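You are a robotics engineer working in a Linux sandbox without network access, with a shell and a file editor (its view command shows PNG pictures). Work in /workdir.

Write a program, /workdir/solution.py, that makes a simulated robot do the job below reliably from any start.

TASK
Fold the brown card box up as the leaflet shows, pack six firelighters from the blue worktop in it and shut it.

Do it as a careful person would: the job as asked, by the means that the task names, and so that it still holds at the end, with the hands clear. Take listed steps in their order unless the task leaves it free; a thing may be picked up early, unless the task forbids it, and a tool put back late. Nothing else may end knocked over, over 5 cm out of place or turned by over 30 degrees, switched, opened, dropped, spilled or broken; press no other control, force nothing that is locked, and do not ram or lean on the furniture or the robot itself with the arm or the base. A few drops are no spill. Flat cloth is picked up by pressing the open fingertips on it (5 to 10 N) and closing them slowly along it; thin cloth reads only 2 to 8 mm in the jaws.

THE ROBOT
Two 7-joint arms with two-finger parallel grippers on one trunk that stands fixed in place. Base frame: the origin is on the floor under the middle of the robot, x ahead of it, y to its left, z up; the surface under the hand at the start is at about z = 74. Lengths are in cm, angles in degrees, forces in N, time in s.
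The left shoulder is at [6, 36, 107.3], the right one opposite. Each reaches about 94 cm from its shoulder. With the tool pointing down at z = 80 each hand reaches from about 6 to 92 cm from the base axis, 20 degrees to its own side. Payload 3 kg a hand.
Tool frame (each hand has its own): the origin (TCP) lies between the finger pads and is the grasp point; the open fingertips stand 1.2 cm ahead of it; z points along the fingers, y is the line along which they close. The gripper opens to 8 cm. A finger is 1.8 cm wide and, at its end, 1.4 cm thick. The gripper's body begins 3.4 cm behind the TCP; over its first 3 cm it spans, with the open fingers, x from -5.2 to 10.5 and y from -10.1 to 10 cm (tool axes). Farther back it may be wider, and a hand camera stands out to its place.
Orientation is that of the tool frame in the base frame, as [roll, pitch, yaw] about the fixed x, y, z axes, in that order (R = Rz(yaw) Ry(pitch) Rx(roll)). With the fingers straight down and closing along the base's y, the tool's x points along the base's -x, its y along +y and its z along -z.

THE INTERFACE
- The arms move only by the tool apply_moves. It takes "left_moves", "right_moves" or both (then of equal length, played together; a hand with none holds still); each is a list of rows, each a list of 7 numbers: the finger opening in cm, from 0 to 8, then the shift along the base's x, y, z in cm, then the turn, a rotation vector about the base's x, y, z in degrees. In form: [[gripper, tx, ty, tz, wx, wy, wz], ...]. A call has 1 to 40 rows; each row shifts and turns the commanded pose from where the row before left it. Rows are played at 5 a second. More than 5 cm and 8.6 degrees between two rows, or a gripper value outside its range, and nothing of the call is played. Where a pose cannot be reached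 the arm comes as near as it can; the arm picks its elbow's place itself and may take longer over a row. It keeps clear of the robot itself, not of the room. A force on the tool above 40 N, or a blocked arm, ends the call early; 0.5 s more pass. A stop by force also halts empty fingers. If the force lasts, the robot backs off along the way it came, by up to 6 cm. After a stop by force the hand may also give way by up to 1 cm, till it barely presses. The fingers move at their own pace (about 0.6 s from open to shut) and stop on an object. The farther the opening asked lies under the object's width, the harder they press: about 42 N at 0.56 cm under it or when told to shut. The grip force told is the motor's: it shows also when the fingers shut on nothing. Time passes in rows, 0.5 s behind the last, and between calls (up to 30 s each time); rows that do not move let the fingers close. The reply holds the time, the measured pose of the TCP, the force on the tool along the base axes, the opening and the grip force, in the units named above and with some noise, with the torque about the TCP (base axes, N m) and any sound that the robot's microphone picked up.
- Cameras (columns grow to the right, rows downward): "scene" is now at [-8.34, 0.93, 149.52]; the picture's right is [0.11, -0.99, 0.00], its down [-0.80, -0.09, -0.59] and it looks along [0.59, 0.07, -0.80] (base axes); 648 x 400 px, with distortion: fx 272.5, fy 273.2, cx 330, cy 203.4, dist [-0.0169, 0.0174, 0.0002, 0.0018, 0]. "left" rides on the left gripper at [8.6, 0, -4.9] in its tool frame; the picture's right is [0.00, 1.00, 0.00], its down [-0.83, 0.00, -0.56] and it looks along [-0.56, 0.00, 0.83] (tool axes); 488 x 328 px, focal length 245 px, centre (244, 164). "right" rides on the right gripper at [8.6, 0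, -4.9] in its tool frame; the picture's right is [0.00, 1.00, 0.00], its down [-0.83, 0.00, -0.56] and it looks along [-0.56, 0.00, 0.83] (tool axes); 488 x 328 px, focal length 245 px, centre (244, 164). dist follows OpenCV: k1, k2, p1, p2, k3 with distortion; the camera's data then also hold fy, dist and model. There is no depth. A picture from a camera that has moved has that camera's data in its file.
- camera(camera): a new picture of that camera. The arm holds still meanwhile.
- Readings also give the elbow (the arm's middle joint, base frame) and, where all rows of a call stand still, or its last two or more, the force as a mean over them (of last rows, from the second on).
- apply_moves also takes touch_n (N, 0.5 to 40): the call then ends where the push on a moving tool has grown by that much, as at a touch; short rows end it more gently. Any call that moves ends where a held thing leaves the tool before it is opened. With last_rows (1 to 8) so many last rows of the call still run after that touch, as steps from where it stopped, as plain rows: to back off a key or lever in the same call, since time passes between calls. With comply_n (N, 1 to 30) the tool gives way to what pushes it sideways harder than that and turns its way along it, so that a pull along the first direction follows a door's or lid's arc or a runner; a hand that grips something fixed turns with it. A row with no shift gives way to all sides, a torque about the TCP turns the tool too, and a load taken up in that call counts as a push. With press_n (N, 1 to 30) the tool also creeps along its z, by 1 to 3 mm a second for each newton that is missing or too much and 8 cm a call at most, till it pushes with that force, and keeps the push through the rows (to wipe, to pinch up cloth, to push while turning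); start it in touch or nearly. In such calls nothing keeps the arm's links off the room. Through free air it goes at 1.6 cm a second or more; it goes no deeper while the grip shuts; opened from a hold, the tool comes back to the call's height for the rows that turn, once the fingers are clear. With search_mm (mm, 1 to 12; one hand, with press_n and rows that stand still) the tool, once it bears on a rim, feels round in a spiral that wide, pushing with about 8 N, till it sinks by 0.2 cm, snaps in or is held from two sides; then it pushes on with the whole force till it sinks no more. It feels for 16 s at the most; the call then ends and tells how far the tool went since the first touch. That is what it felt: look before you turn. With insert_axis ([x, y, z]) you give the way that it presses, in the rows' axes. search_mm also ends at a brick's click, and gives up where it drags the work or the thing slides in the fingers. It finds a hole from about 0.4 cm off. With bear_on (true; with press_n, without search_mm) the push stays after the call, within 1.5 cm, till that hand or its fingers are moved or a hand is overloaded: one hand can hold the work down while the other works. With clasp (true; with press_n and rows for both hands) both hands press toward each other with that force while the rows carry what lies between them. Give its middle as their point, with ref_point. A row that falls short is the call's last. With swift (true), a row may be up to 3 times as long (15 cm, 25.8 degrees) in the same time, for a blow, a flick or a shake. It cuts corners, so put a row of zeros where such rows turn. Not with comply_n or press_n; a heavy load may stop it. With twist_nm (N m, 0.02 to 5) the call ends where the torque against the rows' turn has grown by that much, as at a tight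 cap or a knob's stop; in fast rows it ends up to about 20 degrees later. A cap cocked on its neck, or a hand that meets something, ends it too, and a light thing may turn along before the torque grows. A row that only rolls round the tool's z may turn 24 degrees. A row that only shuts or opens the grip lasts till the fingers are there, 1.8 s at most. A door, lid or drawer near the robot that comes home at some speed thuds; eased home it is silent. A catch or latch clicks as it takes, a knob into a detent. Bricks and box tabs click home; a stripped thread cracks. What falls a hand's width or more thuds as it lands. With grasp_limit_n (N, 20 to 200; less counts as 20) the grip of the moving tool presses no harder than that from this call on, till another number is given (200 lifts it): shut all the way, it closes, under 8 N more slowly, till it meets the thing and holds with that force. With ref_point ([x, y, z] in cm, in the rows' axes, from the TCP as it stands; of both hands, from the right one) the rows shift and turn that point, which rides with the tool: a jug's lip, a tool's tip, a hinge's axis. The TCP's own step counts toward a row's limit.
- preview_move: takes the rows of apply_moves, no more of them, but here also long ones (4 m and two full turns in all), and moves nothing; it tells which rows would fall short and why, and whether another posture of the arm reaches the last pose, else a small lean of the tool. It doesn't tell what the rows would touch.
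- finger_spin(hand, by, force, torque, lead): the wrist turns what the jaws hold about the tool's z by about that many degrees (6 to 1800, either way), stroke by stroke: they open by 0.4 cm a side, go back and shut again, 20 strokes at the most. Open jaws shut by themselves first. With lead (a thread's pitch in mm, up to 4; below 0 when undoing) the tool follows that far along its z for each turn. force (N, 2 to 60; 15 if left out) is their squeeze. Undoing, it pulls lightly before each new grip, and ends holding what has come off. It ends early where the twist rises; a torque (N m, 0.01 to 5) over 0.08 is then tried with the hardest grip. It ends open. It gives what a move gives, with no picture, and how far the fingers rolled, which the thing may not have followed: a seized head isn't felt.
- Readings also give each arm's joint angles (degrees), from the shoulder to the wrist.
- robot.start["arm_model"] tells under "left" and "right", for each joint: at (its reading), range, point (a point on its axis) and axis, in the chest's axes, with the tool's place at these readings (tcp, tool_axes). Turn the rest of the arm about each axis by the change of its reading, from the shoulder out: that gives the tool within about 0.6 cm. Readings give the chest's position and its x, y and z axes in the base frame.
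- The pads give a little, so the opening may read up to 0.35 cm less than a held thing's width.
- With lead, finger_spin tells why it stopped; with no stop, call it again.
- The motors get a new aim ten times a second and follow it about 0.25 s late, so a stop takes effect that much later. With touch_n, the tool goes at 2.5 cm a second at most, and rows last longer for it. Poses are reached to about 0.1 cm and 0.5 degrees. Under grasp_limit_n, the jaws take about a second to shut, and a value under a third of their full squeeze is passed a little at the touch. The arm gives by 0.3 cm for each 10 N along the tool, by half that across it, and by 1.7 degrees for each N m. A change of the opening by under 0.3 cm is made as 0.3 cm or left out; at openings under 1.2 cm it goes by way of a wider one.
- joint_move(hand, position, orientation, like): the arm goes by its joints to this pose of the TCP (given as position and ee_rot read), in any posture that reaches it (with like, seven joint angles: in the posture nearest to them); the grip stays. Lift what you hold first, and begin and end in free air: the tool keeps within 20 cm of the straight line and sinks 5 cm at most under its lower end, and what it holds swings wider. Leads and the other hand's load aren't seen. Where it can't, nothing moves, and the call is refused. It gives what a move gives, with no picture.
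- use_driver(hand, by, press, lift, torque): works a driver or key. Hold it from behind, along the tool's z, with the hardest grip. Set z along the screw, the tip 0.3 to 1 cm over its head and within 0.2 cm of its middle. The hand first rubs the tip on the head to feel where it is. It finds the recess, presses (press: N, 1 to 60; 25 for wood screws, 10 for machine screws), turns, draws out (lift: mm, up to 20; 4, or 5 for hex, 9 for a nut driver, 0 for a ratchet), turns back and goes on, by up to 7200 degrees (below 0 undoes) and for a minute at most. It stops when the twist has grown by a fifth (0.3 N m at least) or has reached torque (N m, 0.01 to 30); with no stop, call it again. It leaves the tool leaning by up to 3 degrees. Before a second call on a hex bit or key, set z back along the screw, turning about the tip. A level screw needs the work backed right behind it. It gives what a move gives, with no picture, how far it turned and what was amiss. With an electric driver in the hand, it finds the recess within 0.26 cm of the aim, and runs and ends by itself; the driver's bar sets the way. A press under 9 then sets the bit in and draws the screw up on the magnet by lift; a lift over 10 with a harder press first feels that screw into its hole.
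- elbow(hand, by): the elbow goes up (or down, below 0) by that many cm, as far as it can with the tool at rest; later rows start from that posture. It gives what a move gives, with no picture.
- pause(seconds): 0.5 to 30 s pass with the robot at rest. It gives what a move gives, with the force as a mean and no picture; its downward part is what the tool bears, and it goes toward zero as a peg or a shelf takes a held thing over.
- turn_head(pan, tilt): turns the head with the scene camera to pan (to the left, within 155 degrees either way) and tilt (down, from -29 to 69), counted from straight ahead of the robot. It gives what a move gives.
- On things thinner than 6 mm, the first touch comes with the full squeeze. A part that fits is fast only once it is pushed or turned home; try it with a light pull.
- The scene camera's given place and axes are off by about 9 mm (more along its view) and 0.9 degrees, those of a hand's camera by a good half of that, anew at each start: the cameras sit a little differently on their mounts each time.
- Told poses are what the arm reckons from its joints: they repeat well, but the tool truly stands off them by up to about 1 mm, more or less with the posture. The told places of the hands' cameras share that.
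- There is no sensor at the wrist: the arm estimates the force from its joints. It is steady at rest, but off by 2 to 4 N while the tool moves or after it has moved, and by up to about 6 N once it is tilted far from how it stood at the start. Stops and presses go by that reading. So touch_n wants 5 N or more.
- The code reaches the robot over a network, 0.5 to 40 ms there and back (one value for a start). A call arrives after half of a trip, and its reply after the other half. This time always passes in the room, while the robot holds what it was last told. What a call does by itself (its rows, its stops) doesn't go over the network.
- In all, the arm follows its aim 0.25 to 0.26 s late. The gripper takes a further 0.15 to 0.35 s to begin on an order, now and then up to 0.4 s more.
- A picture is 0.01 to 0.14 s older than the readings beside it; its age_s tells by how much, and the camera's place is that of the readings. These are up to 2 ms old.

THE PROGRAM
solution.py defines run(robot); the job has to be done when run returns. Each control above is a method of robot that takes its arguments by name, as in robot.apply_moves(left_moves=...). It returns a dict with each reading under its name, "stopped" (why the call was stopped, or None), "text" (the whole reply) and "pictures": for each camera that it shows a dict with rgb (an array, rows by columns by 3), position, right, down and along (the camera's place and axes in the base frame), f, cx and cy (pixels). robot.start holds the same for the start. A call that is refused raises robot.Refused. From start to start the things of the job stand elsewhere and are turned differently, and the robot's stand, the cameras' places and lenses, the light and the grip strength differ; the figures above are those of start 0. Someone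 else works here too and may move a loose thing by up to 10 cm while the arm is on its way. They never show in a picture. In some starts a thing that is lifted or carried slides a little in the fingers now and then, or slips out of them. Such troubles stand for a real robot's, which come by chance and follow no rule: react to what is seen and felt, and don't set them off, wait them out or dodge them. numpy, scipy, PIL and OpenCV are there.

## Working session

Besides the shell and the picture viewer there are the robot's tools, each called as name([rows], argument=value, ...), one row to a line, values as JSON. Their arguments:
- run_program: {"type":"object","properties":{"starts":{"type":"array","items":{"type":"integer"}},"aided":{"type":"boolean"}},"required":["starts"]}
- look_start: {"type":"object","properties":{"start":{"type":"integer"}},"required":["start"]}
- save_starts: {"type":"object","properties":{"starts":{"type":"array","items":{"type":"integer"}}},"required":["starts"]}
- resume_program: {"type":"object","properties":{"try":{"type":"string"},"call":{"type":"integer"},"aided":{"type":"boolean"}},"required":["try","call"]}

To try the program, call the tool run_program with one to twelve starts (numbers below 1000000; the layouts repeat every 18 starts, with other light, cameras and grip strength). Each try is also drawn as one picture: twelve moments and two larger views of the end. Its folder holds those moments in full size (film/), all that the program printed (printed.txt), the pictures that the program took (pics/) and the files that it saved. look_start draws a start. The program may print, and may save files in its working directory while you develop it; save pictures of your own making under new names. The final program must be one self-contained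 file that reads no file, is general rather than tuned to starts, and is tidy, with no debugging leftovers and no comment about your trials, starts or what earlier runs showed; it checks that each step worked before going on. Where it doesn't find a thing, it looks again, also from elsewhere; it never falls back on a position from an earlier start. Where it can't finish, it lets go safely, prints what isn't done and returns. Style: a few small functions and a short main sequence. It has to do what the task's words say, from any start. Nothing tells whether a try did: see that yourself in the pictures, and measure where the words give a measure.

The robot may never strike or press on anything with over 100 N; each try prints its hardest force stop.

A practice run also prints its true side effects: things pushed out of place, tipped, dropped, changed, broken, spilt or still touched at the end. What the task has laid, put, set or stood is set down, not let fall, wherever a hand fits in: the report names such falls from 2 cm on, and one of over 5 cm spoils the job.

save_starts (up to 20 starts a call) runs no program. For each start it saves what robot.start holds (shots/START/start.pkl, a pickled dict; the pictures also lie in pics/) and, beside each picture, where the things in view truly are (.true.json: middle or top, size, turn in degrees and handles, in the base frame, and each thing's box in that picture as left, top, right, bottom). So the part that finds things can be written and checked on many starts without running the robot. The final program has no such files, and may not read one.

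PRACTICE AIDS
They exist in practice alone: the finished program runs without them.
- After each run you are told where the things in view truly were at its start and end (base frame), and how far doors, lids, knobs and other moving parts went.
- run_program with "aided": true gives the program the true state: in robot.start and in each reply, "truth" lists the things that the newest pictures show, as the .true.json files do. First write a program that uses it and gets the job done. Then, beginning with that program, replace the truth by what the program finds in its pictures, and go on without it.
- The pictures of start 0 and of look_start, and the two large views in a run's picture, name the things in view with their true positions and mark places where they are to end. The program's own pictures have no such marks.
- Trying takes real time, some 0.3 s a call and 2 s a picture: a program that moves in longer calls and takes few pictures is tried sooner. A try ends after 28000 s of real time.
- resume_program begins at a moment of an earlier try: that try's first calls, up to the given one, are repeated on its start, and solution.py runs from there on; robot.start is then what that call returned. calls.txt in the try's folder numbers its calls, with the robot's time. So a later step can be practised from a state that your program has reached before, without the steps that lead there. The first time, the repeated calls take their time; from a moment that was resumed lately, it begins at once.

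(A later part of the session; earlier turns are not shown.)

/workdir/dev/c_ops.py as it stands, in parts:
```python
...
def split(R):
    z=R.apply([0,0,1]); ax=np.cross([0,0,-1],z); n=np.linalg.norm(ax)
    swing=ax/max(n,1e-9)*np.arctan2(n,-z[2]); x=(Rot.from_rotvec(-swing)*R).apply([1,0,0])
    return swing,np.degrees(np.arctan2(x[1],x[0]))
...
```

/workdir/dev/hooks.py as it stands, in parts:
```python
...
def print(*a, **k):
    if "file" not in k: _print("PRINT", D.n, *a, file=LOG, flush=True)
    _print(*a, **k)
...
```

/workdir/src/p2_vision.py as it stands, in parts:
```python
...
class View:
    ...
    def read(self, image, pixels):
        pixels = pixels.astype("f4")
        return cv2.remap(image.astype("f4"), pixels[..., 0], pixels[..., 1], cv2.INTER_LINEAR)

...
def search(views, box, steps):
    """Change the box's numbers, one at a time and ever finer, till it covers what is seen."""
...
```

```bash
cd /workdir; sed -n 1,330p src/p3_steps.py
```

```text
def attempt(job, what, action, done, expected=(), where=None, tries=3):
    """Repeat an action, with the box where it needs it, till a look shows that it is done."""
    for _ in range(tries):
        if done():
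            return
        if where:
            place(job, *where)
        try:
            action()
            job.box.update(expected)
        except Failed as trouble:
            print(f"{what}: {trouble}")
            job.arms.let_go()
        job.look(list(expected))
    if not done():
        raise Failed(f"{what} did not succeed")


# ---------------------------------------------------------------- moving the box about

class Crease(Frame):
    """Stands under a crease of the flat blank: y points out over its flap, z up."""

    def __init__(self, frame, name, offset=(0, 0), camera=None):
        _, hinge, outward, outline = PANELS[name]
        super().__init__(*frame(*np.add(hinge, offset), 0)[:2], frame.yaw + outward - 90)
        self.length = max(np.subtract(outline, hinge) @ unit(outward))
        self.flip = rz(0 if camera is None else camera - outward - 90)

    def pose(self, y, z, roll, opening, part=(0, 0, 0)):
        position, turn, _ = self.put((0, y, z), rx(roll) * down(180), opening, part)
        return position, turn * self.flip, opening

    def grasp(self, angle, r, opening, lift=0):
        """The jaws on both faces of the flap, when that stands at the angle."""
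        return self.pose(r * cos(angle), CARD / 2 + lift + r * sin(angle), angle - 90, opening)


def route(job, goal, most):
    """Frames toward the goal. A large turn is made where there is room, and ends the route."""
    start, turn = job.frame, wrap(goal.yaw - job.box["yaw"])
    if abs(turn) > 130:   # by way of the lid pointing ahead
        turn = wrap(goal.yaw) - wrap(start.yaw)
    hub = np.array([np.clip(job.edge + 19, 48, 56), 0, TABLE])
    stops = [(start(6, 0, 0), 0)]
    if abs(turn) > 12:
        stops += [(hub, 0), (hub, turn if abs(turn) < 130 else turn / 2)]
    if abs(turn) < most:
        stops.append((goal(6, 0, 0), turn))
    frames = []
    for (a, turn_a), (b, turn_b) in zip(stops, stops[1:]):
        for t in np.linspace(0, 1, 2 + int(np.linalg.norm(b - a) / 2 + abs(turn_b - turn_a) / 5)):
            yaw = start.yaw + turn_a + t * (turn_b - turn_a)
            frames.append(Frame(*(a + t * (b - a))[:2] - 6 * unit(yaw), yaw))
    return frames


def strain(hand, way):
    """How badly a way suits a hand."""
    twists = np.array([twist(hand, pose[0], lean_and_azimuth(pose[1])[1]) for pose in way])
    wrists = [position - turn.apply([0, 0, 21]) for position, turn, _ in way]
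    reaches = np.array([np.linalg.norm(from_shoulder(hand, wrist)) for wrist in wrists])
    return abs(twists - 135).max() + 8 * max(abs(reaches - 52).max() - 12, 0)


def drag(job, frames):
    """Take the flat blank along under the fingertips of both hands, set on a diagonal."""
    def ways_on(diagonal):
        return {hand: [frame.put((*(7.2, 0) + 13.2 * s * unit(diagonal), CARD), down(110 * s - yaw),
                                 0, (0, 0, TIP)) for frame in frames] for hand, s in SIGN.items()}

    def cost(diagonal):
        return sum(strain(*way) for way in ways_on(diagonal).items()) - 60 * sin(yaw + diagonal)

    arms, yaw = job.arms, (frames[0].yaw + frames[-1].yaw) / 2
    ways = ways_on(min((d for d in (30, 150, 210, 330) if sin(yaw + d) > 0.45), key=cost))
    job.approach({hand: raised(way[0], 9) for hand, way in ways.items()})
    arms.go({hand: [raised(way[0], 0.4)] for hand, way in ways.items()}, 3)
    arms.work({hand: [raised(way[0], 0.4)] * 6 for hand, way in ways.items()}, press_n=7)
    arms.aim = {hand: way[0] for hand, way in ways.items()}
    arms.work(ways, 0.5, 1.5, press_n=7)
    arms.move({hand: [raised(way[-1], z) for z in (1, 9)] for hand, way in ways.items()}, 2)


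def steer(job, frames, sides):
    """Take the box along by the rim of a raised side, with the fingers above any contents."""
    def way(side, camera, r=4.25, opening=0, lift=0.15):
        return [Crease(frame, side, camera=camera).grasp(job.box[side], r, opening, lift)
                for frame in frames]

    arms = job.arms
    hand, *hold = min(((hand, side, camera) for hand in HANDS for side in sides
                       for camera in (0, 180)), key=lambda k: strain(k[0], way(*k[1:])))
    job.approach({hand: way(*hold, 10, 4)[0]})
    arms.go({hand: way(*hold, 4.25, 4, 0)[:1]}, 2)
    arms.pinch(hand, 30)
    arms.work({hand: way(*hold) + way(*hold, lift=0)[-1:]}, 2.5, 6)
    arms.grip(hand, 3)
    arms.go({hand: way(*hold, 10, 3)[-1:]})


def place(job, goal, within):
    """Bring the box to the goal frame, as near along x as is asked."""
    def there():
        x, y, _ = abs(job.frame(6, 0, 0) - goal(6, 0, 0))
        return x < within and y < 2 and abs(wrap(goal.yaw - job.box["yaw"])) < 2.5

    def carry():
        sides = [name for name in ("left side", "right side") if job.box[name] > 50]
        frames = route(job, goal, 130 if sides else 30)
        steer(job, frames, sides) if sides else drag(job, frames)
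        job.box.update(zip(PLACE, (*frames[-1].origin[:2], frames[-1].yaw)))

    attempt(job, "moving the box", carry, there, tries=10)


def at_edge(job, name, y=0):
    """The place at which the flap stands out over the worktop's front edge."""
    _, hinge, outward, _ = PANELS[name]
    x = job.edge - 2.8 + Crease(job.frame, name).length
    return Frame(*(x, y) - rz(180 - outward).apply([*hinge, 0])[:2], 180 - outward), 0.4


def in_middle(job, yaw=-90):
    """The place at which both hands can work on the box."""
    return Frame(max(job.edge + 14, 45), -6 * sin(yaw), yaw), 1.5


def hold_down(job, hand, u, v, azimuth, force=20, lean=0):
    height = CARD + 0.4 + FINGER * sin(lean)
    pose = job.frame.put((u, v, height), rx(-lean) * down(azimuth), 0, (0, 0, TIP))
    job.approach({hand: raised(pose, 9)})
    job.arms.go({hand: [pose]}, 3)
    job.arms.press(hand, force, bear_on=True)


# ---------------------------------------------------------------- folding

def scoop(job, hand, crease):
    """Hook an overhanging flap from below and take it by its faces; tell how far out."""
    arms, lean, lap, opening = job.arms, 19, 1.5, 5.4
    pin = crease.length - lap / sin(lean) - 0.5

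    def tip(z):
        return crease.pose(pin + z * sin(lean) / cos(lean), 0.2 + z, -lean, opening,
                           (0, -opening / 2, TIP))

    job.approach({hand: tip(10)})
    arms.go({hand: [tip(2.3)]}, 2)
    arms.work({hand: [tip(0)]}, 0.5)
    arms.grip(hand, 0, 6, grasp_limit_n=20)
    r = crease.length - lap + TIP
    crease.origin[:2] += (arms.aim[hand][0] - crease.grasp(90 - lean, r, 0)[0])[:2]
    for _ in range(3):
        if not arms.move({hand: [crease.grasp(90 - lean, r, 0, 0.4)]}, 0.15):
            break
    arms.pinch(hand, 200)
    return r


def curl(job, name):
    """Bend a flap up at the worktop's edge. It springs back to about 68 degrees."""
    arms, crease = job.arms, Crease(job.frame, name)
    r = scoop(job, "right", crease)
    arms.work({"right": [crease.grasp(a, r, 0, 0.4) for a in np.linspace(78, 120, 7)]}, turn=3)
    arms.wait(6)
    arms.work({"right": [crease.grasp(a, r, 0, lift)
                         for a, lift in ((105, 0.3), (90, 0.2), (76, 0.1))]}, turn=4)
    arms.grip("right", 3)
    arms.go({"right": [crease.grasp(76, 10, 3)]})


def raise_flap(job, name):
    attempt(job, f"raising the {name}", lambda: curl(job, name),
            lambda: job.box[name] > 55, {name: 68}, at_edge(job, name))


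def overbend(job, hand, crease, start, end, r):
    """Push a raised flap far over with the shut fingers, so that it stays upright."""
    def tip(angle):
        return crease.pose(r * cos(angle) + CARD / 2 * sin(angle),
                           CARD / 2 * (1 - cos(angle)) + r * sin(angle), 0, 0, (0, -FINGER, TIP))

    arms = job.arms
    beside = crease.pose(crease.length * max(cos(start), 0) + 1.2,
                         min(r, crease.length * sin(start) - 0.6), 0, 0, (0, -FINGER, TIP))
    arms.travel({hand: raised(beside, 7)})
    arms.go({hand: [beside]}, 2)
    unloaded = arms.force(hand)
    arms.work({hand: [tip(a) for a in np.linspace(max(start, 75), 140, 8)]}, 0.5)
    for angle in np.linspace(147, end, int((end - 143) / 4)):
        arms.work({hand: [tip(angle)]})
        if np.linalg.norm(arms.force(hand) - unloaded) > 16:
            break
    arms.wait(7)
    arms.work({hand: [tip(a) for a in np.linspace(135, 85, 6)]}, 0.7)
    arms.go({hand: [crease.moved(tip(85), 0, 0.5, 6)]}, 2)


def fold_sides(job):
    def square_up(name):
        hold_down(job, "right", 18, 0, 0)
        overbend(job, "left", Crease(job.frame, name, (2, 0), 180), job.box[name], 175, 3.2)

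    for name in ("left side", "right side"):
        raise_flap(job, name)
    for name in ("left side", "right side"):
        ears = {name.replace("side", end + " ear"): -15 for end in ("front", "back")}
        attempt(job, f"squaring the {name}", lambda: square_up(name),
                lambda: job.box[name] > 82, {name: 88, **ears}, in_middle(job))


def swing_ear(job, side, end):
    """Take an ear by its faces and swing it far in, while the other hand holds the blank."""
    arms, frame, name = job.arms, job.frame, f"{side} {end} ear"
    s, e, hand = SIGN[side], 1 if end == "back" else -1, "right" if end == "back" else "left"

    def grasp(angle, opening, z=3.15):
        along = np.array([e * cos(angle), -s * sin(angle), 0])
        return frame.put((e * 6.83, s * 9.2, z) + 3.3 * along, down(heading(along)), opening)

    hold_down(job, OTHER[hand], *((-14, -5 * s, 180) if end == "back" else (20, 0, 0)), force=15)
    start = max(job.box[name], 0)
    arms.travel({hand: grasp(start, 4, 10)})
    arms.go({hand: [grasp(start, 4)]}, 2)
    arms.pinch(hand, 25)
    arms.work({hand: [grasp(a, 0) for a in np.linspace(start, 142, 12)]}, turn=6)
    arms.wait(6)
    arms.work({hand: [grasp(a, 0) for a in np.linspace(142, 85, 6)]}, turn=6)
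    arms.grip(hand, 2.5)
    arms.go({hand: [grasp(85, 2.5, 10)]})


def fold_ears(job):
    for end in ("front", "back"):
        for side in HANDS:
            name = f"{side} {end} ear"
            attempt(job, f"folding the {name}", lambda: swing_ear(job, side, end),
                    lambda: job.box[name] > 65, {name: 82}, in_middle(job))


def lift_front(job):
    """Take the end of the front wall's strip and lift it, while the left hand holds a side."""
    arms, crease = job.arms, Crease(job.frame, "inner", (0, -7.4))
    r = scoop(job, "right", crease)
    job.flat_card = arms.width("right")
    side = Crease(job.frame, "left side", (2.5, 0), 0)
    arms.travel({"left": side.grasp(89, 10, 4.5)})
    arms.go({"left": [side.grasp(89, 3, 4.5)]}, 2)
    arms.pinch("left", 200)
    arms.work({"left": [side.grasp(89, 2.8, 0)]})

    def lifted(wall, r=r, opening=0):
        pose = crease.grasp(71 + 0.57 * wall, r, opening, 0.4 * (1 - wall / 180))
        return crease.moved(pose, 0, -4.5 * (1 - cos(wall)), 4.5 * sin(wall))

    arms.work({"right": [lifted(wall) for wall in np.linspace(7, 55, 8)]}, 0.4, 3)
    arms.wait(6)
    arms.work({"right": [lifted(wall) for wall in (45, 38, 32)]}, 0.5, 3)
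    arms.grip("right", 3)
    arms.go({"right": [lifted(32, 9, 3)]})
    arms.grip("left", 4.5)
    arms.go({"left": [side.grasp(89, 10, 4.5)]})


def break_top(job):
    """Clamp the strip across its last crease and bend the stiff crease next to it."""
    arms, frame, wall = job.arms, job.frame, np.clip(job.box["front"], 22, 26)

    def clamp(rise, angle, r, opening=0):
        crease = job.spot("front", -11.06, 0, CARD / 2, front=wall + rise)
        return frame.put(crease, ry(angle - 90) * down(-90), opening, (0, 0, TIP + r))

    job.approach({"right": clamp(0, 66, 7, 3.2)})
    for r in (-0.3, -0.6):
        arms.grip("right", 3.2)
        arms.work({"right": [clamp(0, 66, r, 3.2)]}, 1.5)
        arms.pinch("right", 200, most=1)
        if arms.width("right") > job.flat_card + 0.03:
            break
    arms.work({"right": [clamp(rise, angle, r) for rise, angle in
                         ((0, 80), (0, 92), (2, 105), (4, 118))]}, 0.4, 4)
    arms.wait(6)
    arms.work({"right": [clamp(2, 90, r)]}, 0.4, 4)
    arms.grip("right", 3)
    arms.go({"right": [clamp(2, 90, 6, 3)]})


def astride(job, z, width, opening=None):
    """The right hand with one finger behind the front wall and the other in the tray."""
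    return job.frame.put((-7.31, -7, z), down(-90), width if opening is None else opening,
                         (0, width / 2, TIP))


def squeeze(job, *steps):
    """Springy card that gives in the jaws stops a move, which then has to be made again."""
    for step in steps:
        for _ in range(4):
            if not job.arms.move({"right": [astride(job, *step)]}, 0.2, grasp_limit_n=20):
                break


def on_strip(job, front, top, inner, r, opening=3.6):
    """The right hand's leading fingertip on the inner wall, r from its crease."""
    over = front + top + inner > 180   # from there on the fingertip's other edge bears
    point = job.spot("inner", -11.71 - max(r - FINGER * over, 0), -7, 0,
                     front=front, top=top, inner=inner)
    return job.frame.put(point, down(-90), opening, (0, -opening / 2 - FINGER * (not over), TIP))


def push_strip(job, *stages):
    """Hold the blank down and push the front wall's strip through stages of on_strip."""
    arms, start = job.arms, [job.box[name] for name in ("front", "top", "inner")]
    stages = np.maximum([(*start, stages[0][3]), *stages], (*start, 0))
    hold_down(job, "left", 20, -5, 0, lean=12)
    before = job.frame.moved(on_strip(job, *stages[0]),
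                             -2.5 * sin(sum(start)), 0, max(-2.5 * cos(sum(start)), 0))
    arms.travel({"right": raised(before, 7)})
    arms.go({"right": [before]}, 2)
    for first, last in zip(stages, stages[1:]):
        arms.work({"right": [on_strip(job, *stage) for stage in np.linspace(first, last, 6)]}, 0.4)


def stand_front(job):
    arms = job.arms
    push_strip(job, (84, 45, 28, 0.4))
    arms.wait(6)
    arms.work({"right": [job.frame.moved(arms.aim["right"], -4.5, 0, 0)]}, 0.5)
```

```bash
cd /workdir; sed -n 331,800p src/p3_steps.py; cat src/p4_main.py
```

```text
    arms.go({"right": [raised(arms.aim["right"], 7)]}, 3)


def roll_over(job):
    """Roll the inner wall over the ears, till the other finger is behind the front wall."""
    arms = job.arms
    push_strip(job, (58, 53, 34, 2.7), (84, 60, 40, 2.8), (87, 72, 50, 3.1))
    rolled = {**job.box, "top": 72, "inner": 50}
    if search([job.view("right")], rolled, {"front": 20})["front"] < 65:
        raise Failed("the wall did not come up")
    arms.move({"right": [on_strip(job, 90, 80, 58, 3.1, 2.4)]}, 0.2, grasp_limit_n=20)
    arms.go({"left": [raised(arms.aim["left"], 8)]})
    squeeze(job, (3, 1.95), (2.85, 1.5))
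    arms.wait(5)
    squeeze(job, (1.7, 2.1))


def lock_front(job):
    """Squeeze the two walls together and press on their top till the tabs click home."""
    arms = job.arms
    if job.box["top"] + job.box["inner"] < 130:
        roll_over(job)
    else:
        job.approach({"right": astride(job, 10, 5)})
    squeeze(job, (0.55, 2.8), (0.55, 2.2), (0.55, 1.6), (0.55, 0.95, 0))
    arms.pinch("right", 200, 0.6, 1.6)
    on_top = job.frame.put((-5.9, 7, 4.9), down(90), 0, (0, 0, TIP))
    arms.travel({"left": raised(on_top, 7)})
    arms.go({"left": [on_top]}, 2)
    for force in (20, 28, 28):
        arms.press("left", force, bear_on=True)
        for opening in (1.2, 0, 1.05):
            if arms.clicks < 2:
                arms.grip("right", opening, 5, grasp_limit_n=20)
        if arms.clicks >= 2:
            break
    arms.grip("right", 3)
    arms.wait(5)
    arms.move({"left": [raised(on_top, z) for z in (0, 7)]}, 1)
    arms.go({"right": [astride(job, 9, 0.95, 3)]}, 3)


def fold_front(job):
    attempt(job, "lifting the front wall", lambda: lift_front(job),
            lambda: job.box["front"] > 15, {"front": 26, "inner": 28}, at_edge(job, "inner", 7))
    attempt(job, "breaking the wall's top", lambda: break_top(job),
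            lambda: job.box["top"] + job.box["inner"] > 45, {"front": 24, "top": 30, "inner": 26})
    attempt(job, "standing the front wall up", lambda: stand_front(job),
            lambda: job.box["front"] > 35, {"front": 46, "top": 36, "inner": 24})
    locked = {"front": 89, "top": 89, "inner": 90, "left front ear": 90, "right front ear": 90}
    attempt(job, "locking the front wall", lambda: lock_front(job),
            lambda: job.arms.clicks >= 2 and job.box["front"] > 80, locked)
    job.box.update(locked)


def fold_wings(job):
    def square_up(name):
        hold_down(job, "left", -1, 0, 180)
        overbend(job, "right", Crease(job.frame, name, (0.5, 0), 0), job.box[name], 163, 2.3)

    for name in ("left wing", "flap", "right wing"):
        raise_flap(job, name)
    for name in ("left wing", "right wing"):
        attempt(job, f"squaring the {name}", lambda: square_up(name),
                lambda: job.box[name] > 88, {name: 94}, in_middle(job))


def behind_lid(job, back, lid, camera, off=0):
    """The shut fingers, leaning by 50 degrees, against the outside of the lid."""
    beyond = 1.54 * (back + lid < 40)   # a low lid lies with its end on the fingers' side
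    point = job.spot("lid", 22.85 + beyond, 0, -off, back=back, lid=lid)
    side = HALF_FINGER * -cos(camera) * (1 if back + lid < 130 else -1)
    return job.frame.put(point, ry(50) * down(camera), 0, (side, 0, TIP - beyond))


def push_back(job):
    """Lift the lid by a wing, then push it upright from behind, which bends the back wall."""
    arms, frame = job.arms, job.frame

    def wing(back, opening=0, d=2.2):
        point = job.spot("lid", 21.05, 8.7, CARD / 2 + d, back=back, lid=0)
        return frame.put(point, ry(-0.55 * back) * down(0), opening)

    hold_down(job, "left", -4.6, 0, 180, 15)
    if job.box["back"] < 12:
        arms.travel({"right": wing(0, 4, 9)})
        arms.go({"right": [wing(0, 4)]}, 2)
        arms.pinch("right", 20)
        arms.work({"right": [wing(back) for back in range(5, 41, 5)]}, 1, 4)
        arms.wait(4)
        arms.work({"right": [wing(back) for back in (35, 30, 25, 22)]}, 1, 4)
        arms.grip("right", 3)
        arms.go({"right": [wing(22, 3, 8)]})
    low = behind_lid(job, 12, 0, 180)
    arms.travel({"right": frame.moved(low, 6, 0, 10)})
    arms.go({"right": [frame.moved(low, 4, 0, 0)]}, 2)
    arms.work({"right": [behind_lid(job, back, 0, 180) for back in np.linspace(12, 92, 14)]}, 1)
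    arms.wait(7)
    arms.work({"right": [behind_lid(job, back, 0, 180) for back in range(80, 39, -10)]}, 1.5)
    arms.go({"right": [frame.moved(arms.aim["right"], 6, 0, 3)]}, 3)


def raise_back(job):
    attempt(job, "raising the back wall", lambda: push_back(job),
            lambda: job.box["back"] > 30, {"back": 42, "lid": 6}, in_middle(job))


# ---------------------------------------------------------------- the firelighters

SLOTS = [(u, v) for u in (2.75, -2.3) for v in (5.1, 0, -5.1)]
HOLD = TABLE + 2.3   # the height at which the fingers take one


def find_firelighters(job):
    """All six, from the head's camera and, if need be, from the hands' too."""
    for forward in (0, 10, -1):
        job.overview()
        found = job.scene.firelighters()
        for view in job.side_views(forward, 110) if len(found) < 6 else ():
            found += [seen for seen in view.firelighters() if room(seen, found) > 3]
        if len(found) == 6:
            job.arms.rest()
            return found
    raise Failed("not all six firelighters are in sight")


def room(point, others):
    """The distance to the nearest of the others."""
    return min((np.linalg.norm(np.subtract(point[:2], other[:2])) for other in others), default=99)


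def fetch(job, hand, spot, others, azimuth):
    """Take a firelighter, after a close look, with the fingers clear of the others."""
    def clearance(azimuth):
        return min(room(spot + side * unit(azimuth + 90), others) for side in (-4.2, 4.2))

    arms = job.arms
    azimuth = max(azimuth + np.array([0, 15, -15, 30, -30, 45, -45, 60, -60, 75, -75, 90]),
                  key=lambda a: min(clearance(a), 4.5))
    arms.travel({hand: put([*spot, TABLE + 12], down(azimuth), 7)})
    near = [seen for seen in job.view(hand).firelighters() if room(seen, [spot]) < 2]
    if not near:
        raise Failed("a firelighter is no longer where it was")
    arms.go({hand: [put([*near[0], TABLE + 6], down(azimuth), 7)]})
    arms.work({hand: [put([*near[0], HOLD], down(azimuth), 7)]}, 1, touch_n=10)
    arms.pinch(hand, 20, 4, 4.9)


def deliver(job, hand, stops, azimuth, lift, floor=0):
    """Carry the firelighter low along the stops and set it down at the last."""
    arms = job.arms
    way = [(*arms.pose(hand), 0), *(put([*stop[:2], HOLD], down(azimuth), 0) for stop in stops)]
    arms.work({hand: [raised(pose, lift) for pose in way]}, 2.5)
    arms.move({hand: [raised(way[-1], floor)]}, 0.5, touch_n=7)
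    arms.take_stock(hand)
    arms.grip(hand, 5.1)
    arms.go({hand: [put([*stops[-1][:2], TABLE + 8], down(azimuth), 5.1)]}, 2)


def shift_all(job, what, misplaced, move):
    """Move firelighters one by one till none is misplaced."""
    for _ in range(14):
        found = find_firelighters(job)
        wrong = [spot for spot in found if misplaced(spot)]
        if not wrong:
            return
        spot = min(wrong, key=lambda spot: abs(spot[1]))
        try:
            move("left" if spot[1] > 0 else "right", spot,
                 [other for other in found if other is not spot])
        except Failed as trouble:
            print(f"{what}: {trouble}")
            job.arms.let_go()
    raise Failed(f"{what} did not succeed")


def clear_space(job):
    def park(hand, spot, others):
        first = max(job.edge + 10, 36)
        bays = [(first + 8 * i, y * SIGN[hand]) for y in (44, 52) for i in range(4)]
        fetch(job, hand, spot, others, 180)
        deliver(job, hand, [max(bays, key=lambda bay: min(room(bay, others), 7.5))], 180, 3.2)

    shift_all(job, "clearing the worktop", lambda spot: abs(spot[1]) < 41, park)
    job.look()


def pack(job):
    def slots():
        return [job.frame(u, v, 0) for u, v in SLOTS]

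    def put_in(hand, spot, others):
        job.look()
        s, free = SIGN[hand], [slot for slot in slots() if room(slot, others) > 3]
        if not free:
            raise Failed("no place in the box is free")
        slot = max(free, key=lambda slot: s * slot[1])
        fetch(job, hand, spot, others, 135 * s)
        job.check_box()
        stops = [slot + (0, 14 * s, 0), slot] if room(spot, [slot]) > 14 else [slot]
        deliver(job, hand, stops, job.box["yaw"] + 135 * s, 4.8, CARD)

    place(job, *in_middle(job, 0))
    shift_all(job, "packing", lambda spot: room(spot, slots()) > 1.2, put_in)


# ---------------------------------------------------------------- shutting

def from_front(job, point, lean=52, off=0):
    """The shut left fingers, leaning toward the box, with their upper corner at a point."""
    return job.frame.put(point, ry(-lean) * down(0), 0, (HALF_FINGER, 0, TIP + off))


def brace(job):
    """Set the left fingers against the front wall, so that the box cannot slide."""
    job.approach({"left": from_front(job, (-10, 0, 11))})
    job.arms.go({"left": [from_front(job, (-10, 0, 3.3))]}, 3)
    job.arms.work({"left": [from_front(job, (-7.35, 0, 3.3))]}, 1)


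def crease_lid(job):
    """Push the lid over from behind. It springs back to about upright."""
    def over(lid):
        return behind_lid(job, np.interp(lid, (20, 48, 67), (86, 84, 86)), lid, 0)

    arms, frame, behind = job.arms, job.frame, behind_lid(job, 42, 0, 0, 3)
    brace(job)
    job.approach({"right": frame.moved(behind, 6, 0, 10)})
    arms.go({"right": [frame.moved(behind, 4, 0, 2), behind]}, 2)
    arms.work({"right": [behind_lid(job, back, 0, 0) for back in range(40, 89, 8)]}, 1)
    arms.work({"right": [over(lid) for lid in range(11, 72, 4)]}, 0.7, 4)
    arms.wait(6)
    arms.work({"right": [over(lid) for lid in range(61, -10, -10)]}, 1.5)
    arms.go({"left": [from_front(job, (-10, 0, 3.3))], "right": [frame.moved(over(0), 8, 0, 2)]}, 2)


def close_lid(job):
    """Bring the lid down with the right hand, tuck the flap in with the left and press it home."""
    arms, frame = job.arms, job.frame

    def on_flap(lid, flap, lean=52, r=1.8, off=0):
        point = job.spot("flap", 24.39 + r, 0, 0, back=90, lid=lid, flap=flap)
        return from_front(job, point, lean, off)

    def on_corner(lid, du=0, dz=0):
        """Open fingers astride the rear top corner: one behind the wall, one on the lid."""
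        return frame.put((7.35 + du, 0, 3 + dz), ry(101 - lid) * down(-90), 6, (0, -3, TIP))

    brace(job)
    job.approach({"right": on_corner(62, 13, 8)})
    arms.go({"right": [on_corner(62, 12)]}, 3)
    arms.work({"right": [on_corner(62, 2)]}, 0.6)
    arms.work({"right": [on_corner(64)]}, 0.3)
    arms.work({"left": [from_front(job, (-10, 0, 3.3)), on_flap(63, 68, off=3)]}, 2)
    arms.work({"left": [on_flap(63, 68), on_flap(64, 76)]}, 0.5)
    for lid, flap, lean, r in ((67, 85, 48, 2), (70, 98, 45, 2), (72, 110, 42, 2),
                               (76, 113, 40, 1.8), (79, 110, 38, 1.3), (82, 104, 36, 0.9)):
        arms.work({"left": [on_flap(lid, flap, lean, r)], "right": [on_corner(lid)]}, 0.25, 2)
    arms.work({"left": [frame.moved(arms.aim["left"], -2, 0, 0.6)]}, 0.25)
    arms.work({"left": [frame.moved(arms.aim["left"], -8, 0, 6)]}, 3)
    arms.work({"right": [on_corner(lid) for lid in (86, 90)]}, 0.25, 2)
    arms.wait(8)
    arms.work({"right": [on_corner(90, 0.6, 1)]}, 0.3)
    arms.go({"right": [on_corner(90, 0.6, 13)]}, 2)


def shut(job):
    def slope():
        return job.box["back"] + job.box["lid"]

    attempt(job, "creasing the lid", lambda: crease_lid(job),
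            lambda: slope() > 75, {"back": 55, "lid": 38}, in_middle(job))
    attempt(job, "shutting the lid", lambda: close_lid(job),
            lambda: job.box["back"] > 82 and slope() > 175, {"back": 88, "lid": 92}, in_middle(job))


# ---------------------------------------------------------------- the job

STEPS = (
    ("find the blank", Job.survey),
    ("clear a space", clear_space),
    ("fold up the sides", fold_sides),
    ("fold in the ears", fold_ears),
    ("roll the front wall into its slots", fold_front),
    ("fold the lid's wings and flap", fold_wings),
    ("raise the back wall", raise_back),
    ("pack the firelighters", pack),
    ("shut the lid", shut),
)


def run(robot):
    job = Job(robot)
    for number, (_, step) in enumerate(STEPS):
        try:
            step(job)
        except Failed as trouble:
            print(f"Stopped: {trouble}. Not done:", "; ".join(name for name, _ in STEPS[number:]))
            try:
                job.arms.let_go()
            except Failed as trouble:
                print(f"The hands could not be cleared: {trouble}")
            return
    print("The box is folded, packed and shut.")
```

```bash
cd /workdir; ls runs | tail -30; ls runs/072_start114; tail -25 runs/072_start114/calls.txt | cut -c1-260; cat runs/072_start114/printed.txt; cat dev/hooks.py; cat dev/build.py; cat dev/digest.sh
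```

```text
068_start23
068_start24
068_start8
068_start9
069_start18
070_start18
071_start1234
071_start36
071_start38
071_start39
071_start40
071_start42
071_start43
071_start46
071_start47
071_start50001
071_start55
071_start77
072_start108
072_start109
072_start110
072_start111
072_start112
072_start113
072_start114
072_start115
072_start116
072_start117
072_start118
072_start119
calls.txt
film
film.png
pics
printed.txt
solution.py
501 997.9 s apply_moves
502 998.8 s apply_moves
503 1002.8 s apply_moves
504 1003.8 s joint_move
505 1003.8 s camera
506 1006.0 s apply_moves
507 1006.0 s camera
508 1006.1 s camera
509 1008.5 s apply_moves
510 1012.3 s apply_moves
511 1012.3 s camera
512 1013.9 s apply_moves
513 1015.4 s apply_moves
514 1021.1 s apply_moves
515 1025.2 s apply_moves
516 1026.3 s apply_moves
517 1031.0 s apply_moves
518 1037.5 s pause
519 1040.4 s apply_moves
520 1041.7 s apply_moves
521 1042.8 s apply_moves
522 1046.5 s apply_moves
523 1048.6 s apply_moves
524 1049.9 s apply_moves
525 1054.8 s joint_move
Stopped: the robot refused a call: it found no way there; nothing moved. Not done: fold the lid's wings and flap; raise the back wall; pack the firelighters; shut the lid


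# ================================================================ dev hooks (never in the final file)
import json, sys, pickle, traceback
np.set_printoptions(precision=2, suppress=True, linewidth=200)
LOG = open("log.txt", "w")
def log(*a): print(*a, file=LOG, flush=True)
_print = print
def print(*a, **k):
    if "file" not in k: _print("PRINT", D.n, *a, file=LOG, flush=True)
    _print(*a, **k)
SHORT = {"front wall": "front", "wall top": "top", "inner wall": "inner", "back wall": "back", "lid flap": "flap",
         "left lid wing": "left wing", "right lid wing": "right wing"}
def abbr(k): return k.replace("left ", "L").replace("right ", "R").replace("front ear", "fe").replace("back ear", "be").replace("wing", "w").replace("side", "s")
class D: n = 0; A = {}; live = {}; box = None; discs = []; job = None; shown = {}
def angles(A): return " ".join("%s:%d" % (abbr(k), round(v)) for k, v in A.items())
_call = Arms.call
def call(self, control, **kw):
    D.n += 1
    r = _call(self, control, **kw)
    T = r.get("truth", [])
    D.live = {SHORT.get(t["name"][15:], t["name"][15:]): t["now"] for t in T if "now" in t}
    D.A.update(D.live)
    for t in T:
        if t["name"] == "brown card box": D.box = (*t["centre"], t["yaw"] + 90)
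    now = [t["centre"] for t in T if t["name"] == "firelighter"]
    if control == "camera" and kw["camera"] == "scene" and len(now) == 6:
        moved = [np.round(p, 1).tolist() for p in now if room(p, D.discs) > 0.3]
        if moved and D.discs and D.step < 8: log("  DISCS", D.n, "from", [np.round(p, 1).tolist() for p in D.discs if room(p, now) > 0.3], "to", moved)
        D.discs = now
    extra = [l for l in r.get("text", "").split("\n") if l and not l.startswith(("time_s", "left_", "right_", "chest", "head pan", "left joints allow", "right joints allow", "stops so far", "taken"))]
    f = sys._getframe(1); names = []
    while f and len(names) < 9:
        names.append("%s:%d" % (f.f_code.co_name, f.f_lineno)); f = f.f_back
    names = [n for n in names if n.split(":")[0] not in ("move", "work", "grip", "go", "call", "<lambda>", "attempt", "wait", "look_", "view")]
    if extra: log("  TEXT", D.n, names[:2], " | ".join(extra)[:200])
    for h in HANDS:
        q = r.get(h + "_joint angles", [0] * 7)
        if control == "apply_moves" and h + "_moves" in kw and (abs(q[2]) > 90 or D.step in QSTEPS): log("  POSTURE", D.n, names[0], h, np.round(q).astype(int), self.pose(h)[0].round())
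    if control == "joint_move": log("  JOINT", D.n, kw["hand"])
    if control in ("apply_moves", "pause") and not names[0].startswith("travel"):
        changed = {k: v for k, v in D.live.items() if abs(v - D.shown.get(k, 0)) > 1.5}; D.shown.update(changed)
        hands = [h for h in HANDS if h + "_moves" in kw] or HANDS
        log("   .", D.n, names[0], *["%s g%.2f F%s" % (h[0], self.width(h), self.force(h).round().astype(int)) for h in hands], np.array(D.box or []), angles(changed))
    return r
Arms.call = call
def compare(job, tag):
    b = job.box
    err = np.array([b["x"] - D.box[0], b["y"] - D.box[1], wrap(b["yaw"] - D.box[3])]) if D.box else None
    log(tag, D.n, "t=%d" % job.arms.reply["time_s"], np.array([b["x"], b["y"], wrap(b["yaw"])]).round(1), "err", err,
        " ".join("%s:%d/%d" % (abbr(k), round(b[k]), round(D.A.get(k, 0))) for k in FOLDS if abs(b[k]) > 3 or abs(D.A.get(k, 0)) > 3))
    with open("states.txt", "a") as f:
        f.write(json.dumps(dict(n=D.n, step=D.step, box={k: float(v) for k, v in b.items()}, edge=float(job.edge or 0), clicks=job.arms.clicks, flat=job.flat_card,
                                mounts={k: v.tolist() for k, v in job.mounts.items()})) + "\n")
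_look = Job.look
def look_(self, *a):
    try: _look(self, *a)
    finally: compare(self, "LOOK")
Job.look = look_
_shows = View.shows
def shows(self, solids):
    ok = _shows(self, solids)
    if not ok:
        log("  BADVIEW", D.n, self.camera); im = self.picture["rgb"][:self.hue.shape[0], :, ::-1].copy()
        im[self.misfit(solids)] = (0, 0, 255); cv2.imwrite("bad_%d_%s.png" % (D.n, self.camera), im)
    return ok
View.shows = shows
_search = search
def search(views, box, steps):
    if len(views) == 3 and SAVE: pickle.dump(([(v.camera, v.picture, v.mount) for v in views], box, steps, dict(D.A), D.box), open("look_%04d.pkl" % D.n, "wb"))
    found = _search(views, box, steps)
    if len(views) == 1 and views[0].camera != "scene": log("  HANDLOOK", D.n, {k: round(found[k]) for k in steps})
    return found
_attempt = attempt
def attempt(job, what, action, *a, **k):
    def act():
        log("DO", what, D.n); action()
    return _attempt(job, what, act, *a, **k)
def wrapped(i, name, step):
    def go(job):
        global LAST
        D.step = i; t0 = job.arms.robot.start["time_s"]
        RESUME = min(RESUMES, key=lambda r: abs(r["t"] - t0)) if t0 > 0 else None
        if RESUME: LAST = RESUME.get("last", LAST)
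        if RESUME and i == RESUME["step"]:
            job.box, job.edge, job.arms.clicks, D.n = RESUME["box"], RESUME["edge"], RESUME["clicks"], RESUME["n"]
            job.mounts = {k: np.array(v) for k, v in RESUME["mounts"].items()}; job.flat_card = RESUME.get("flat", 0.23); job.overview()
            if i >= 5: job.box.update({"front": 89, "top": 89, "inner": 90, "left front ear": 90, "right front ear": 90})
            job.look()
        if (RESUME and i < RESUME["step"]) or i > LAST: return
        log("STEP", i, name, D.n)
        try: step(job)
        except Failed: raise
        except Exception: log(traceback.format_exc()); raise
        D.step = i + 1; compare(job, "END")
        if i == 0: log("edge", job.edge, job.mounts)
    return name, go
STEPS = [wrapped(i, *s) for i, s in enumerate(STEPS)]
# build.py final | dev [last=N] [res=RUN:CALL[:STEP[:LAST]],...] [save=1] [extra=file]
import sys,json,py_compile,glob,re
src=''.join(open(f).read() for f in sorted(glob.glob('/workdir/src/p*.py')))
if sys.argv[1]!='final':
    o=dict(a.split('=') for a in sys.argv[2:]); RS=[]
    for spec in filter(None,o.get('res','').split(',')):
        run,call,*rest=spec.split(':'); d=glob.glob('/workdir/runs/%s*/'%run)[0]
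        R=[s for s in map(json.loads,open(d+'states.txt')) if s['n']<=int(call)][-1]
        R['t']=int(re.findall(r'(?:LOOK|END) %d t=(\d+)'%R['n'],open(d+'log.txt').read())[-1])
        if rest and rest[0]: R['step']=int(rest[0])
        if rest[1:]: R['last']=int(rest[1])
        print(d,'resume at call',R['n'],'step',R['step']); RS.append(R)
    src+='\nQSTEPS=[%s]'%o.get('q','')+'\nRESUMES=%r\nLAST=%s\nSAVE=%s\n'%(RS,o.get('last',99),o.get('save',0))+open('/workdir/dev/hooks.py').read()
    if 'extra' in o: src+=open('/workdir/dev/'+o['extra']).read()
open('/workdir/solution.py','w').write(src); py_compile.compile('/workdir/solution.py',doraise=True)
# digest.sh RUN : the troubles and the key numbers of each try
for d in /workdir/runs/$1_start*; do echo "== $(basename $d) $(grep '^edge' $d/log.txt | cut -c1-9) moves $(grep -c 'DO moving' $d/log.txt)"
grep "TEXT\|BADVIEW\|PRINT" $d/log.txt | grep -v "squeeze.*held thing\|changed by as\|click, click\|is folded, packed\|PRINT.*stopped in row" | sed 's/the force on the tool passed its limit at//; s/(the readings.*//; s/out of reach, approached as far as the arm can//' | cut -c1-150 | head -${2:-6}
grep " break_top" $d/log.txt | tail -3 | grep -o "top:[0-9]*" | tail -1 | tr '\n' ' '; grep "push_strip" $d/log.txt | tail -4 | sed 's/.*push_strip:[0-9]* r g[0-9.]* //; s/\] \[[^]]*\]/]/; s/  */ /g' | tr '\n' '|'; echo
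done
```

```bash
cd /workdir; cat runs/072_start111/printed.txt; grep -n -i "stop" runs/072_start111/calls.txt | cut -c1-250 | head -20; wc -l runs/072_start111/calls.txt; ls dev
```

```text
lifting the front wall: the fingers missed their hold
lifting the front wall: the fingers missed their hold
lifting the front wall: the fingers missed their hold
Stopped: lifting the front wall did not succeed. Not done: roll the front wall into its slots; fold the lid's wings and flap; raise the back wall; pack the firelighters; shut the lid
423 runs/072_start111/calls.txt
a_base.py
b_truth.py
build.py
c1.py
c_ops.py
digest.sh
e1.py
e10.py
e11.py
e12.py
e13.py
e14.py
e15.py
e16.py
e17.py
e18.py
e19.py
e2.py
e20.py
e21.py
e22.py
e23.py
e24.py
e25.py
e26.py
e27.py
e28.py
e29.py
e3.py
e30.py
e31.py
e32.py
e33.py
e4.py
e5.py
e6.py
e7.py
e8.py
e9.py
ed.py
edges.py
hooks.py
last.sh
lib.py
lib0.py
lib1.py
mk.sh
show.py
t1.py
t2.py
t3.py
t4.py
v1.py
v2.py
v3.py
v4.py
v5.py
v6.py
v7.py
```

```bash
cd /workdir; echo; for d in runs/06[6-9]_start* runs/07[01]_start*; do [ -f $d/log.txt ] && awk -v d=$(basename $d) '/^DO/{what=$0} /TEXT.*scoop/{print d, what, "::", substr($0,1,170)}' $d/log.txt; done | grep -v "held thing" | cut -c1-230 | head -40
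```

```text
066_start2 DO raising the right side 196 ::   TEXT 201 ['scoop:720', 'curl:733'] stopped in row 1 (right hand): the force on the tool passed its limit at 40 N (the readings are from after the stop); the commanded p
066_start2 DO raising the right side 196 ::   TEXT 202 ['scoop:724', 'curl:733'] stopped in row 5 (right hand): the force on the tool passed its limit at 40 N (the readings are from after the stop); the commanded p
066_start3 DO raising the right side 198 ::   TEXT 203 ['scoop:720', 'curl:733'] stopped in row 1 (right hand): the force on the tool passed its limit at 40 N (the readings are from after the stop); the commanded p
068_start13 DO raising the right side 192 ::   TEXT 198 ['scoop:735', 'curl:744'] stopped in row 10 (right hand): the force on the tool passed its limit at 40 N (the readings are from after the stop); the commanded 
068_start14 DO raising the left side 144 ::   TEXT 149 ['scoop:731', 'curl:744'] stopped in row 1 (right hand): the force on the tool passed its limit at 40 N (the readings are from after the stop); the commanded p
068_start16 DO raising the left side 146 ::   TEXT 152 ['scoop:735', 'curl:744'] stopped in row 9 (right hand): the force on the tool passed its limit at 40 N (the readings are from after the stop); the commanded p
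068_start18 DO lifting the front wall 366 ::   TEXT 371 ['scoop:731', 'lift_front:825'] stopped in row 1 (right hand): the force on the tool passed its limit at 40 N (the readings are from after the stop); the comma
071_start1234 DO raising the right side 191 ::   TEXT 196 ['scoop:732', 'curl:745'] stopped in row 1 (right hand): the force on the tool passed its limit at 40 N (the readings are from after the stop); the commanded p
071_start38 DO raising the left side 143 ::   TEXT 148 ['scoop:732', 'curl:745'] stopped in row 1 (right hand): the force on the tool passed its limit at 40 N (the readings are from after the stop); the commanded p
071_start38 DO lifting the front wall 397 ::   TEXT 402 ['scoop:732', 'lift_front:826'] stopped in row 1 (right hand): the force on the tool passed its limit at 40 N (the readings are from after the stop); the comma
071_start43 DO raising the right side 190 ::   TEXT 195 ['scoop:732', 'curl:745'] stopped in row 1 (right hand): the force on the tool passed its limit at 40 N (the readings are from after the stop); the commanded p
071_start55 DO raising the right side 194 ::   TEXT 199 ['scoop:732', 'curl:745'] stopped in row 1 (right hand): the force on the tool passed its limit at 40 N (the readings are from after the stop); the commanded p
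```

```bash
cd /workdir; cat > /tmp/sc.py <<'E'
import glob,re,collections
rows=collections.defaultdict(list)
for d in sorted(glob.glob('runs/068_start*')+glob.glob('runs/071_start*')):
    try: L=open(d+'/log.txt').read().split('\n')
    except: continue
    for i,l in enumerate(L):
        if l.startswith('DO raising the') and 'back' not in l or l.startswith('DO lifting'):
            what=' '.join(l.split()[1:-1]); seq=[]
            for m in L[i+1:i+30]:
                if m.startswith(('DO','LOOK')): break
                if m.startswith('   .') and ('scoop' in m or 'pinch' in m):
                    g=re.search(r' r g([\d.]+) F\[(.*?)\]',m)
                    if g: seq.append((float(g[1]),[int(x) for x in g[2].split()]))
            rows[what].append((d[5:],seq))
for w,v in rows.items():
    print(w,len(v))
    print('  touch Fz',[s[1][1][2] for _,s in v if len(s)>2])
    print('  close g ',[s[2][0] for _,s in v if len(s)>2])
    print('  close Fz',[s[2][1][2] for _,s in v if len(s)>2])
    print('  close Fx',[s[2][1][0] for _,s in v if len(s)>2])
E
python3 /tmp/sc.py
```

```text
raising the left side 25
  touch Fz [2, 2, 0, 0, 6, 2, 1, 3, 6, 3, 5, 4, 2, 2, 3, 2, 8, 5, 2, 3, 4, 4, 2, 5, 0]
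  close g  [3.26, 3.82, 2.94, 3.2, 3.19, 3.25, 3.17, 3.22, 3.22, 3.06, 3.22, 3.25, 3.2, 3.25, 2.93, 0.38, 3.21, 3.29, 3.07, 3.48, 3.04, 3.28, 3.28, 3.25, 3.16]
  close Fz [12, -4, 12, 11, 14, 12, 13, 12, 15, 14, 17, 16, 11, 10, 0, 20, 17, 16, 13, 8, 16, 13, 11, 16, 9]
  close Fx [-2, -1, -5, -1, -3, -6, -3, -3, -6, -2, -3, -4, -6, -4, -2, 6, -6, -6, -4, -1, -6, -4, -3, -5, -3]
raising the right side 26
  touch Fz [3, 0, 2, 6, 4, 2, 4, 6, 4, 3, 2, 3, 2, 3, 4, 4, 3, 1, 3, 2, 7, 2, 3, 4, 4, -1]
  close g  [3.23, 3.14, 3.26, 3.17, 3.16, 3.28, 3.25, 3.46, 3.2, 3.21, 3.05, 3.71, 3.22, 3.35, 3.0, 3.14, 3.25, 3.43, 3.63, 3.03, 2.92, 3.2, 3.24, 3.25, 3.33, 3.25]
  close Fz [11, 12, 12, 12, 13, 11, 15, 12, 13, 14, 15, 2, 14, 14, 14, 12, 12, 9, 0, 15, 17, 10, 13, 2, 14, 11]
  close Fx [-4, -6, -3, -7, -6, 1, -1, -6, -4, -4, -5, -2, -6, -2, -5, -2, -4, -5, 0, -4, -8, -3, 0, -2, -4, -3]
lifting the front wall 24
  touch Fz [4, 0, 3, 5, 3, 2, 2, 4, 3, 5, 6, 3, 2, 4, 4, 3, 4, -1, 5, 6, 4, 1, 4, -2]
  close g  [3.25, 3.17, 3.3, 3.15, 3.31, 3.91, 3.25, 3.2, 3.13, 3.2, 3.33, 3.26, 3.93, 4.03, 0.49, 3.09, 3.02, 3.02, 3.15, 3.0, 3.16, 3.2, 3.29, 3.22]
  close Fz [13, 11, 12, 12, 12, 1, 12, 14, 13, 13, 18, 13, 8, 0, 20, 15, 16, 13, 15, 16, 11, 11, 14, 10]
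  close Fx [-2, -4, -1, -6, -8, 2, -3, -6, -5, -4, -7, -6, -3, -1, 7, -3, -4, -6, -5, -7, -4, -1, -5, -4]
raising the left wing 23
  touch Fz [0, -2, 0, 5, 4, 2, 1, 5, 2, 2, 3, 4, 1, 4, 5, 2, 0, 4, 3, 0, 4, 4, -1]
  close g  [2.52, 2.55, 2.55, 2.88, 2.81, 2.57, 2.48, 2.54, 2.55, 2.52, 2.55, 2.54, 2.55, 2.43, 2.51, 2.55, 2.52, 2.55, 2.46, 2.56, 2.81, 2.55, 2.52]
  close Fz [14, 8, 12, 15, 15, 11, 13, 15, 13, 14, 15, 15, 14, 16, 14, 13, 14, 15, 15, 12, 13, 18, 10]
  close Fx [-2, -5, -3, -7, -8, -3, -4, -5, -7, -5, -7, -7, -4, -8, -5, -7, -7, -6, -6, -4, -3, -6, -5]
raising the flap 23
  touch Fz [3, -2, 1, 5, 5, 5, 3, 3, 6, 4, 2, 2, 2, 4, 4, 4, 2, 2, 5, 4, 2, 4, 0]
  close g  [2.56, 2.56, 2.58, 2.79, 3.07, 2.59, 2.62, 2.57, 2.58, 2.57, 2.6, 2.57, 2.55, 2.51, 2.52, 2.56, 2.52, 2.55, 2.57, 2.52, 2.81, 2.62, 2.56]
  close Fz [14, 14, 15, 15, 16, 13, 11, 14, 18, 15, 13, 12, 13, 17, 13, 14, 12, 13, 17, 11, 13, 14, 11]
  close Fx [-5, -7, -3, -8, -7, 0, -4, -5, -5, -5, -7, -5, -2, -8, -3, -7, -6, -6, -4, -4, -3, -6, -3]
raising the right wing 23
  touch Fz [1, 1, 2, 5, 2, 3, 3, 4, 3, 4, 5, 3, 0, 2, 5, 3, -2, 3, 4, 2, 2, 2, 1]
  close g  [2.58, 2.53, 2.52, 2.54, 2.55, 2.56, 2.59, 2.56, 2.52, 2.55, 2.8, 2.56, 2.55, 2.43, 2.49, 2.51, 2.52, 2.52, 2.54, 2.56, 2.54, 2.59, 2.53]
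  close Fz [12, 12, 13, 14, 15, 12, 14, 16, 13, 16, 18, 13, 13, 15, 14, 14, 10, 14, 15, 12, 13, 14, 9]
  close Fx [-4, -6, -2, -7, -7, -1, -5, -7, -6, -5, -7, -6, -4, -5, -4, -6, -4, -6, -6, -4, -4, -4, -5]
```

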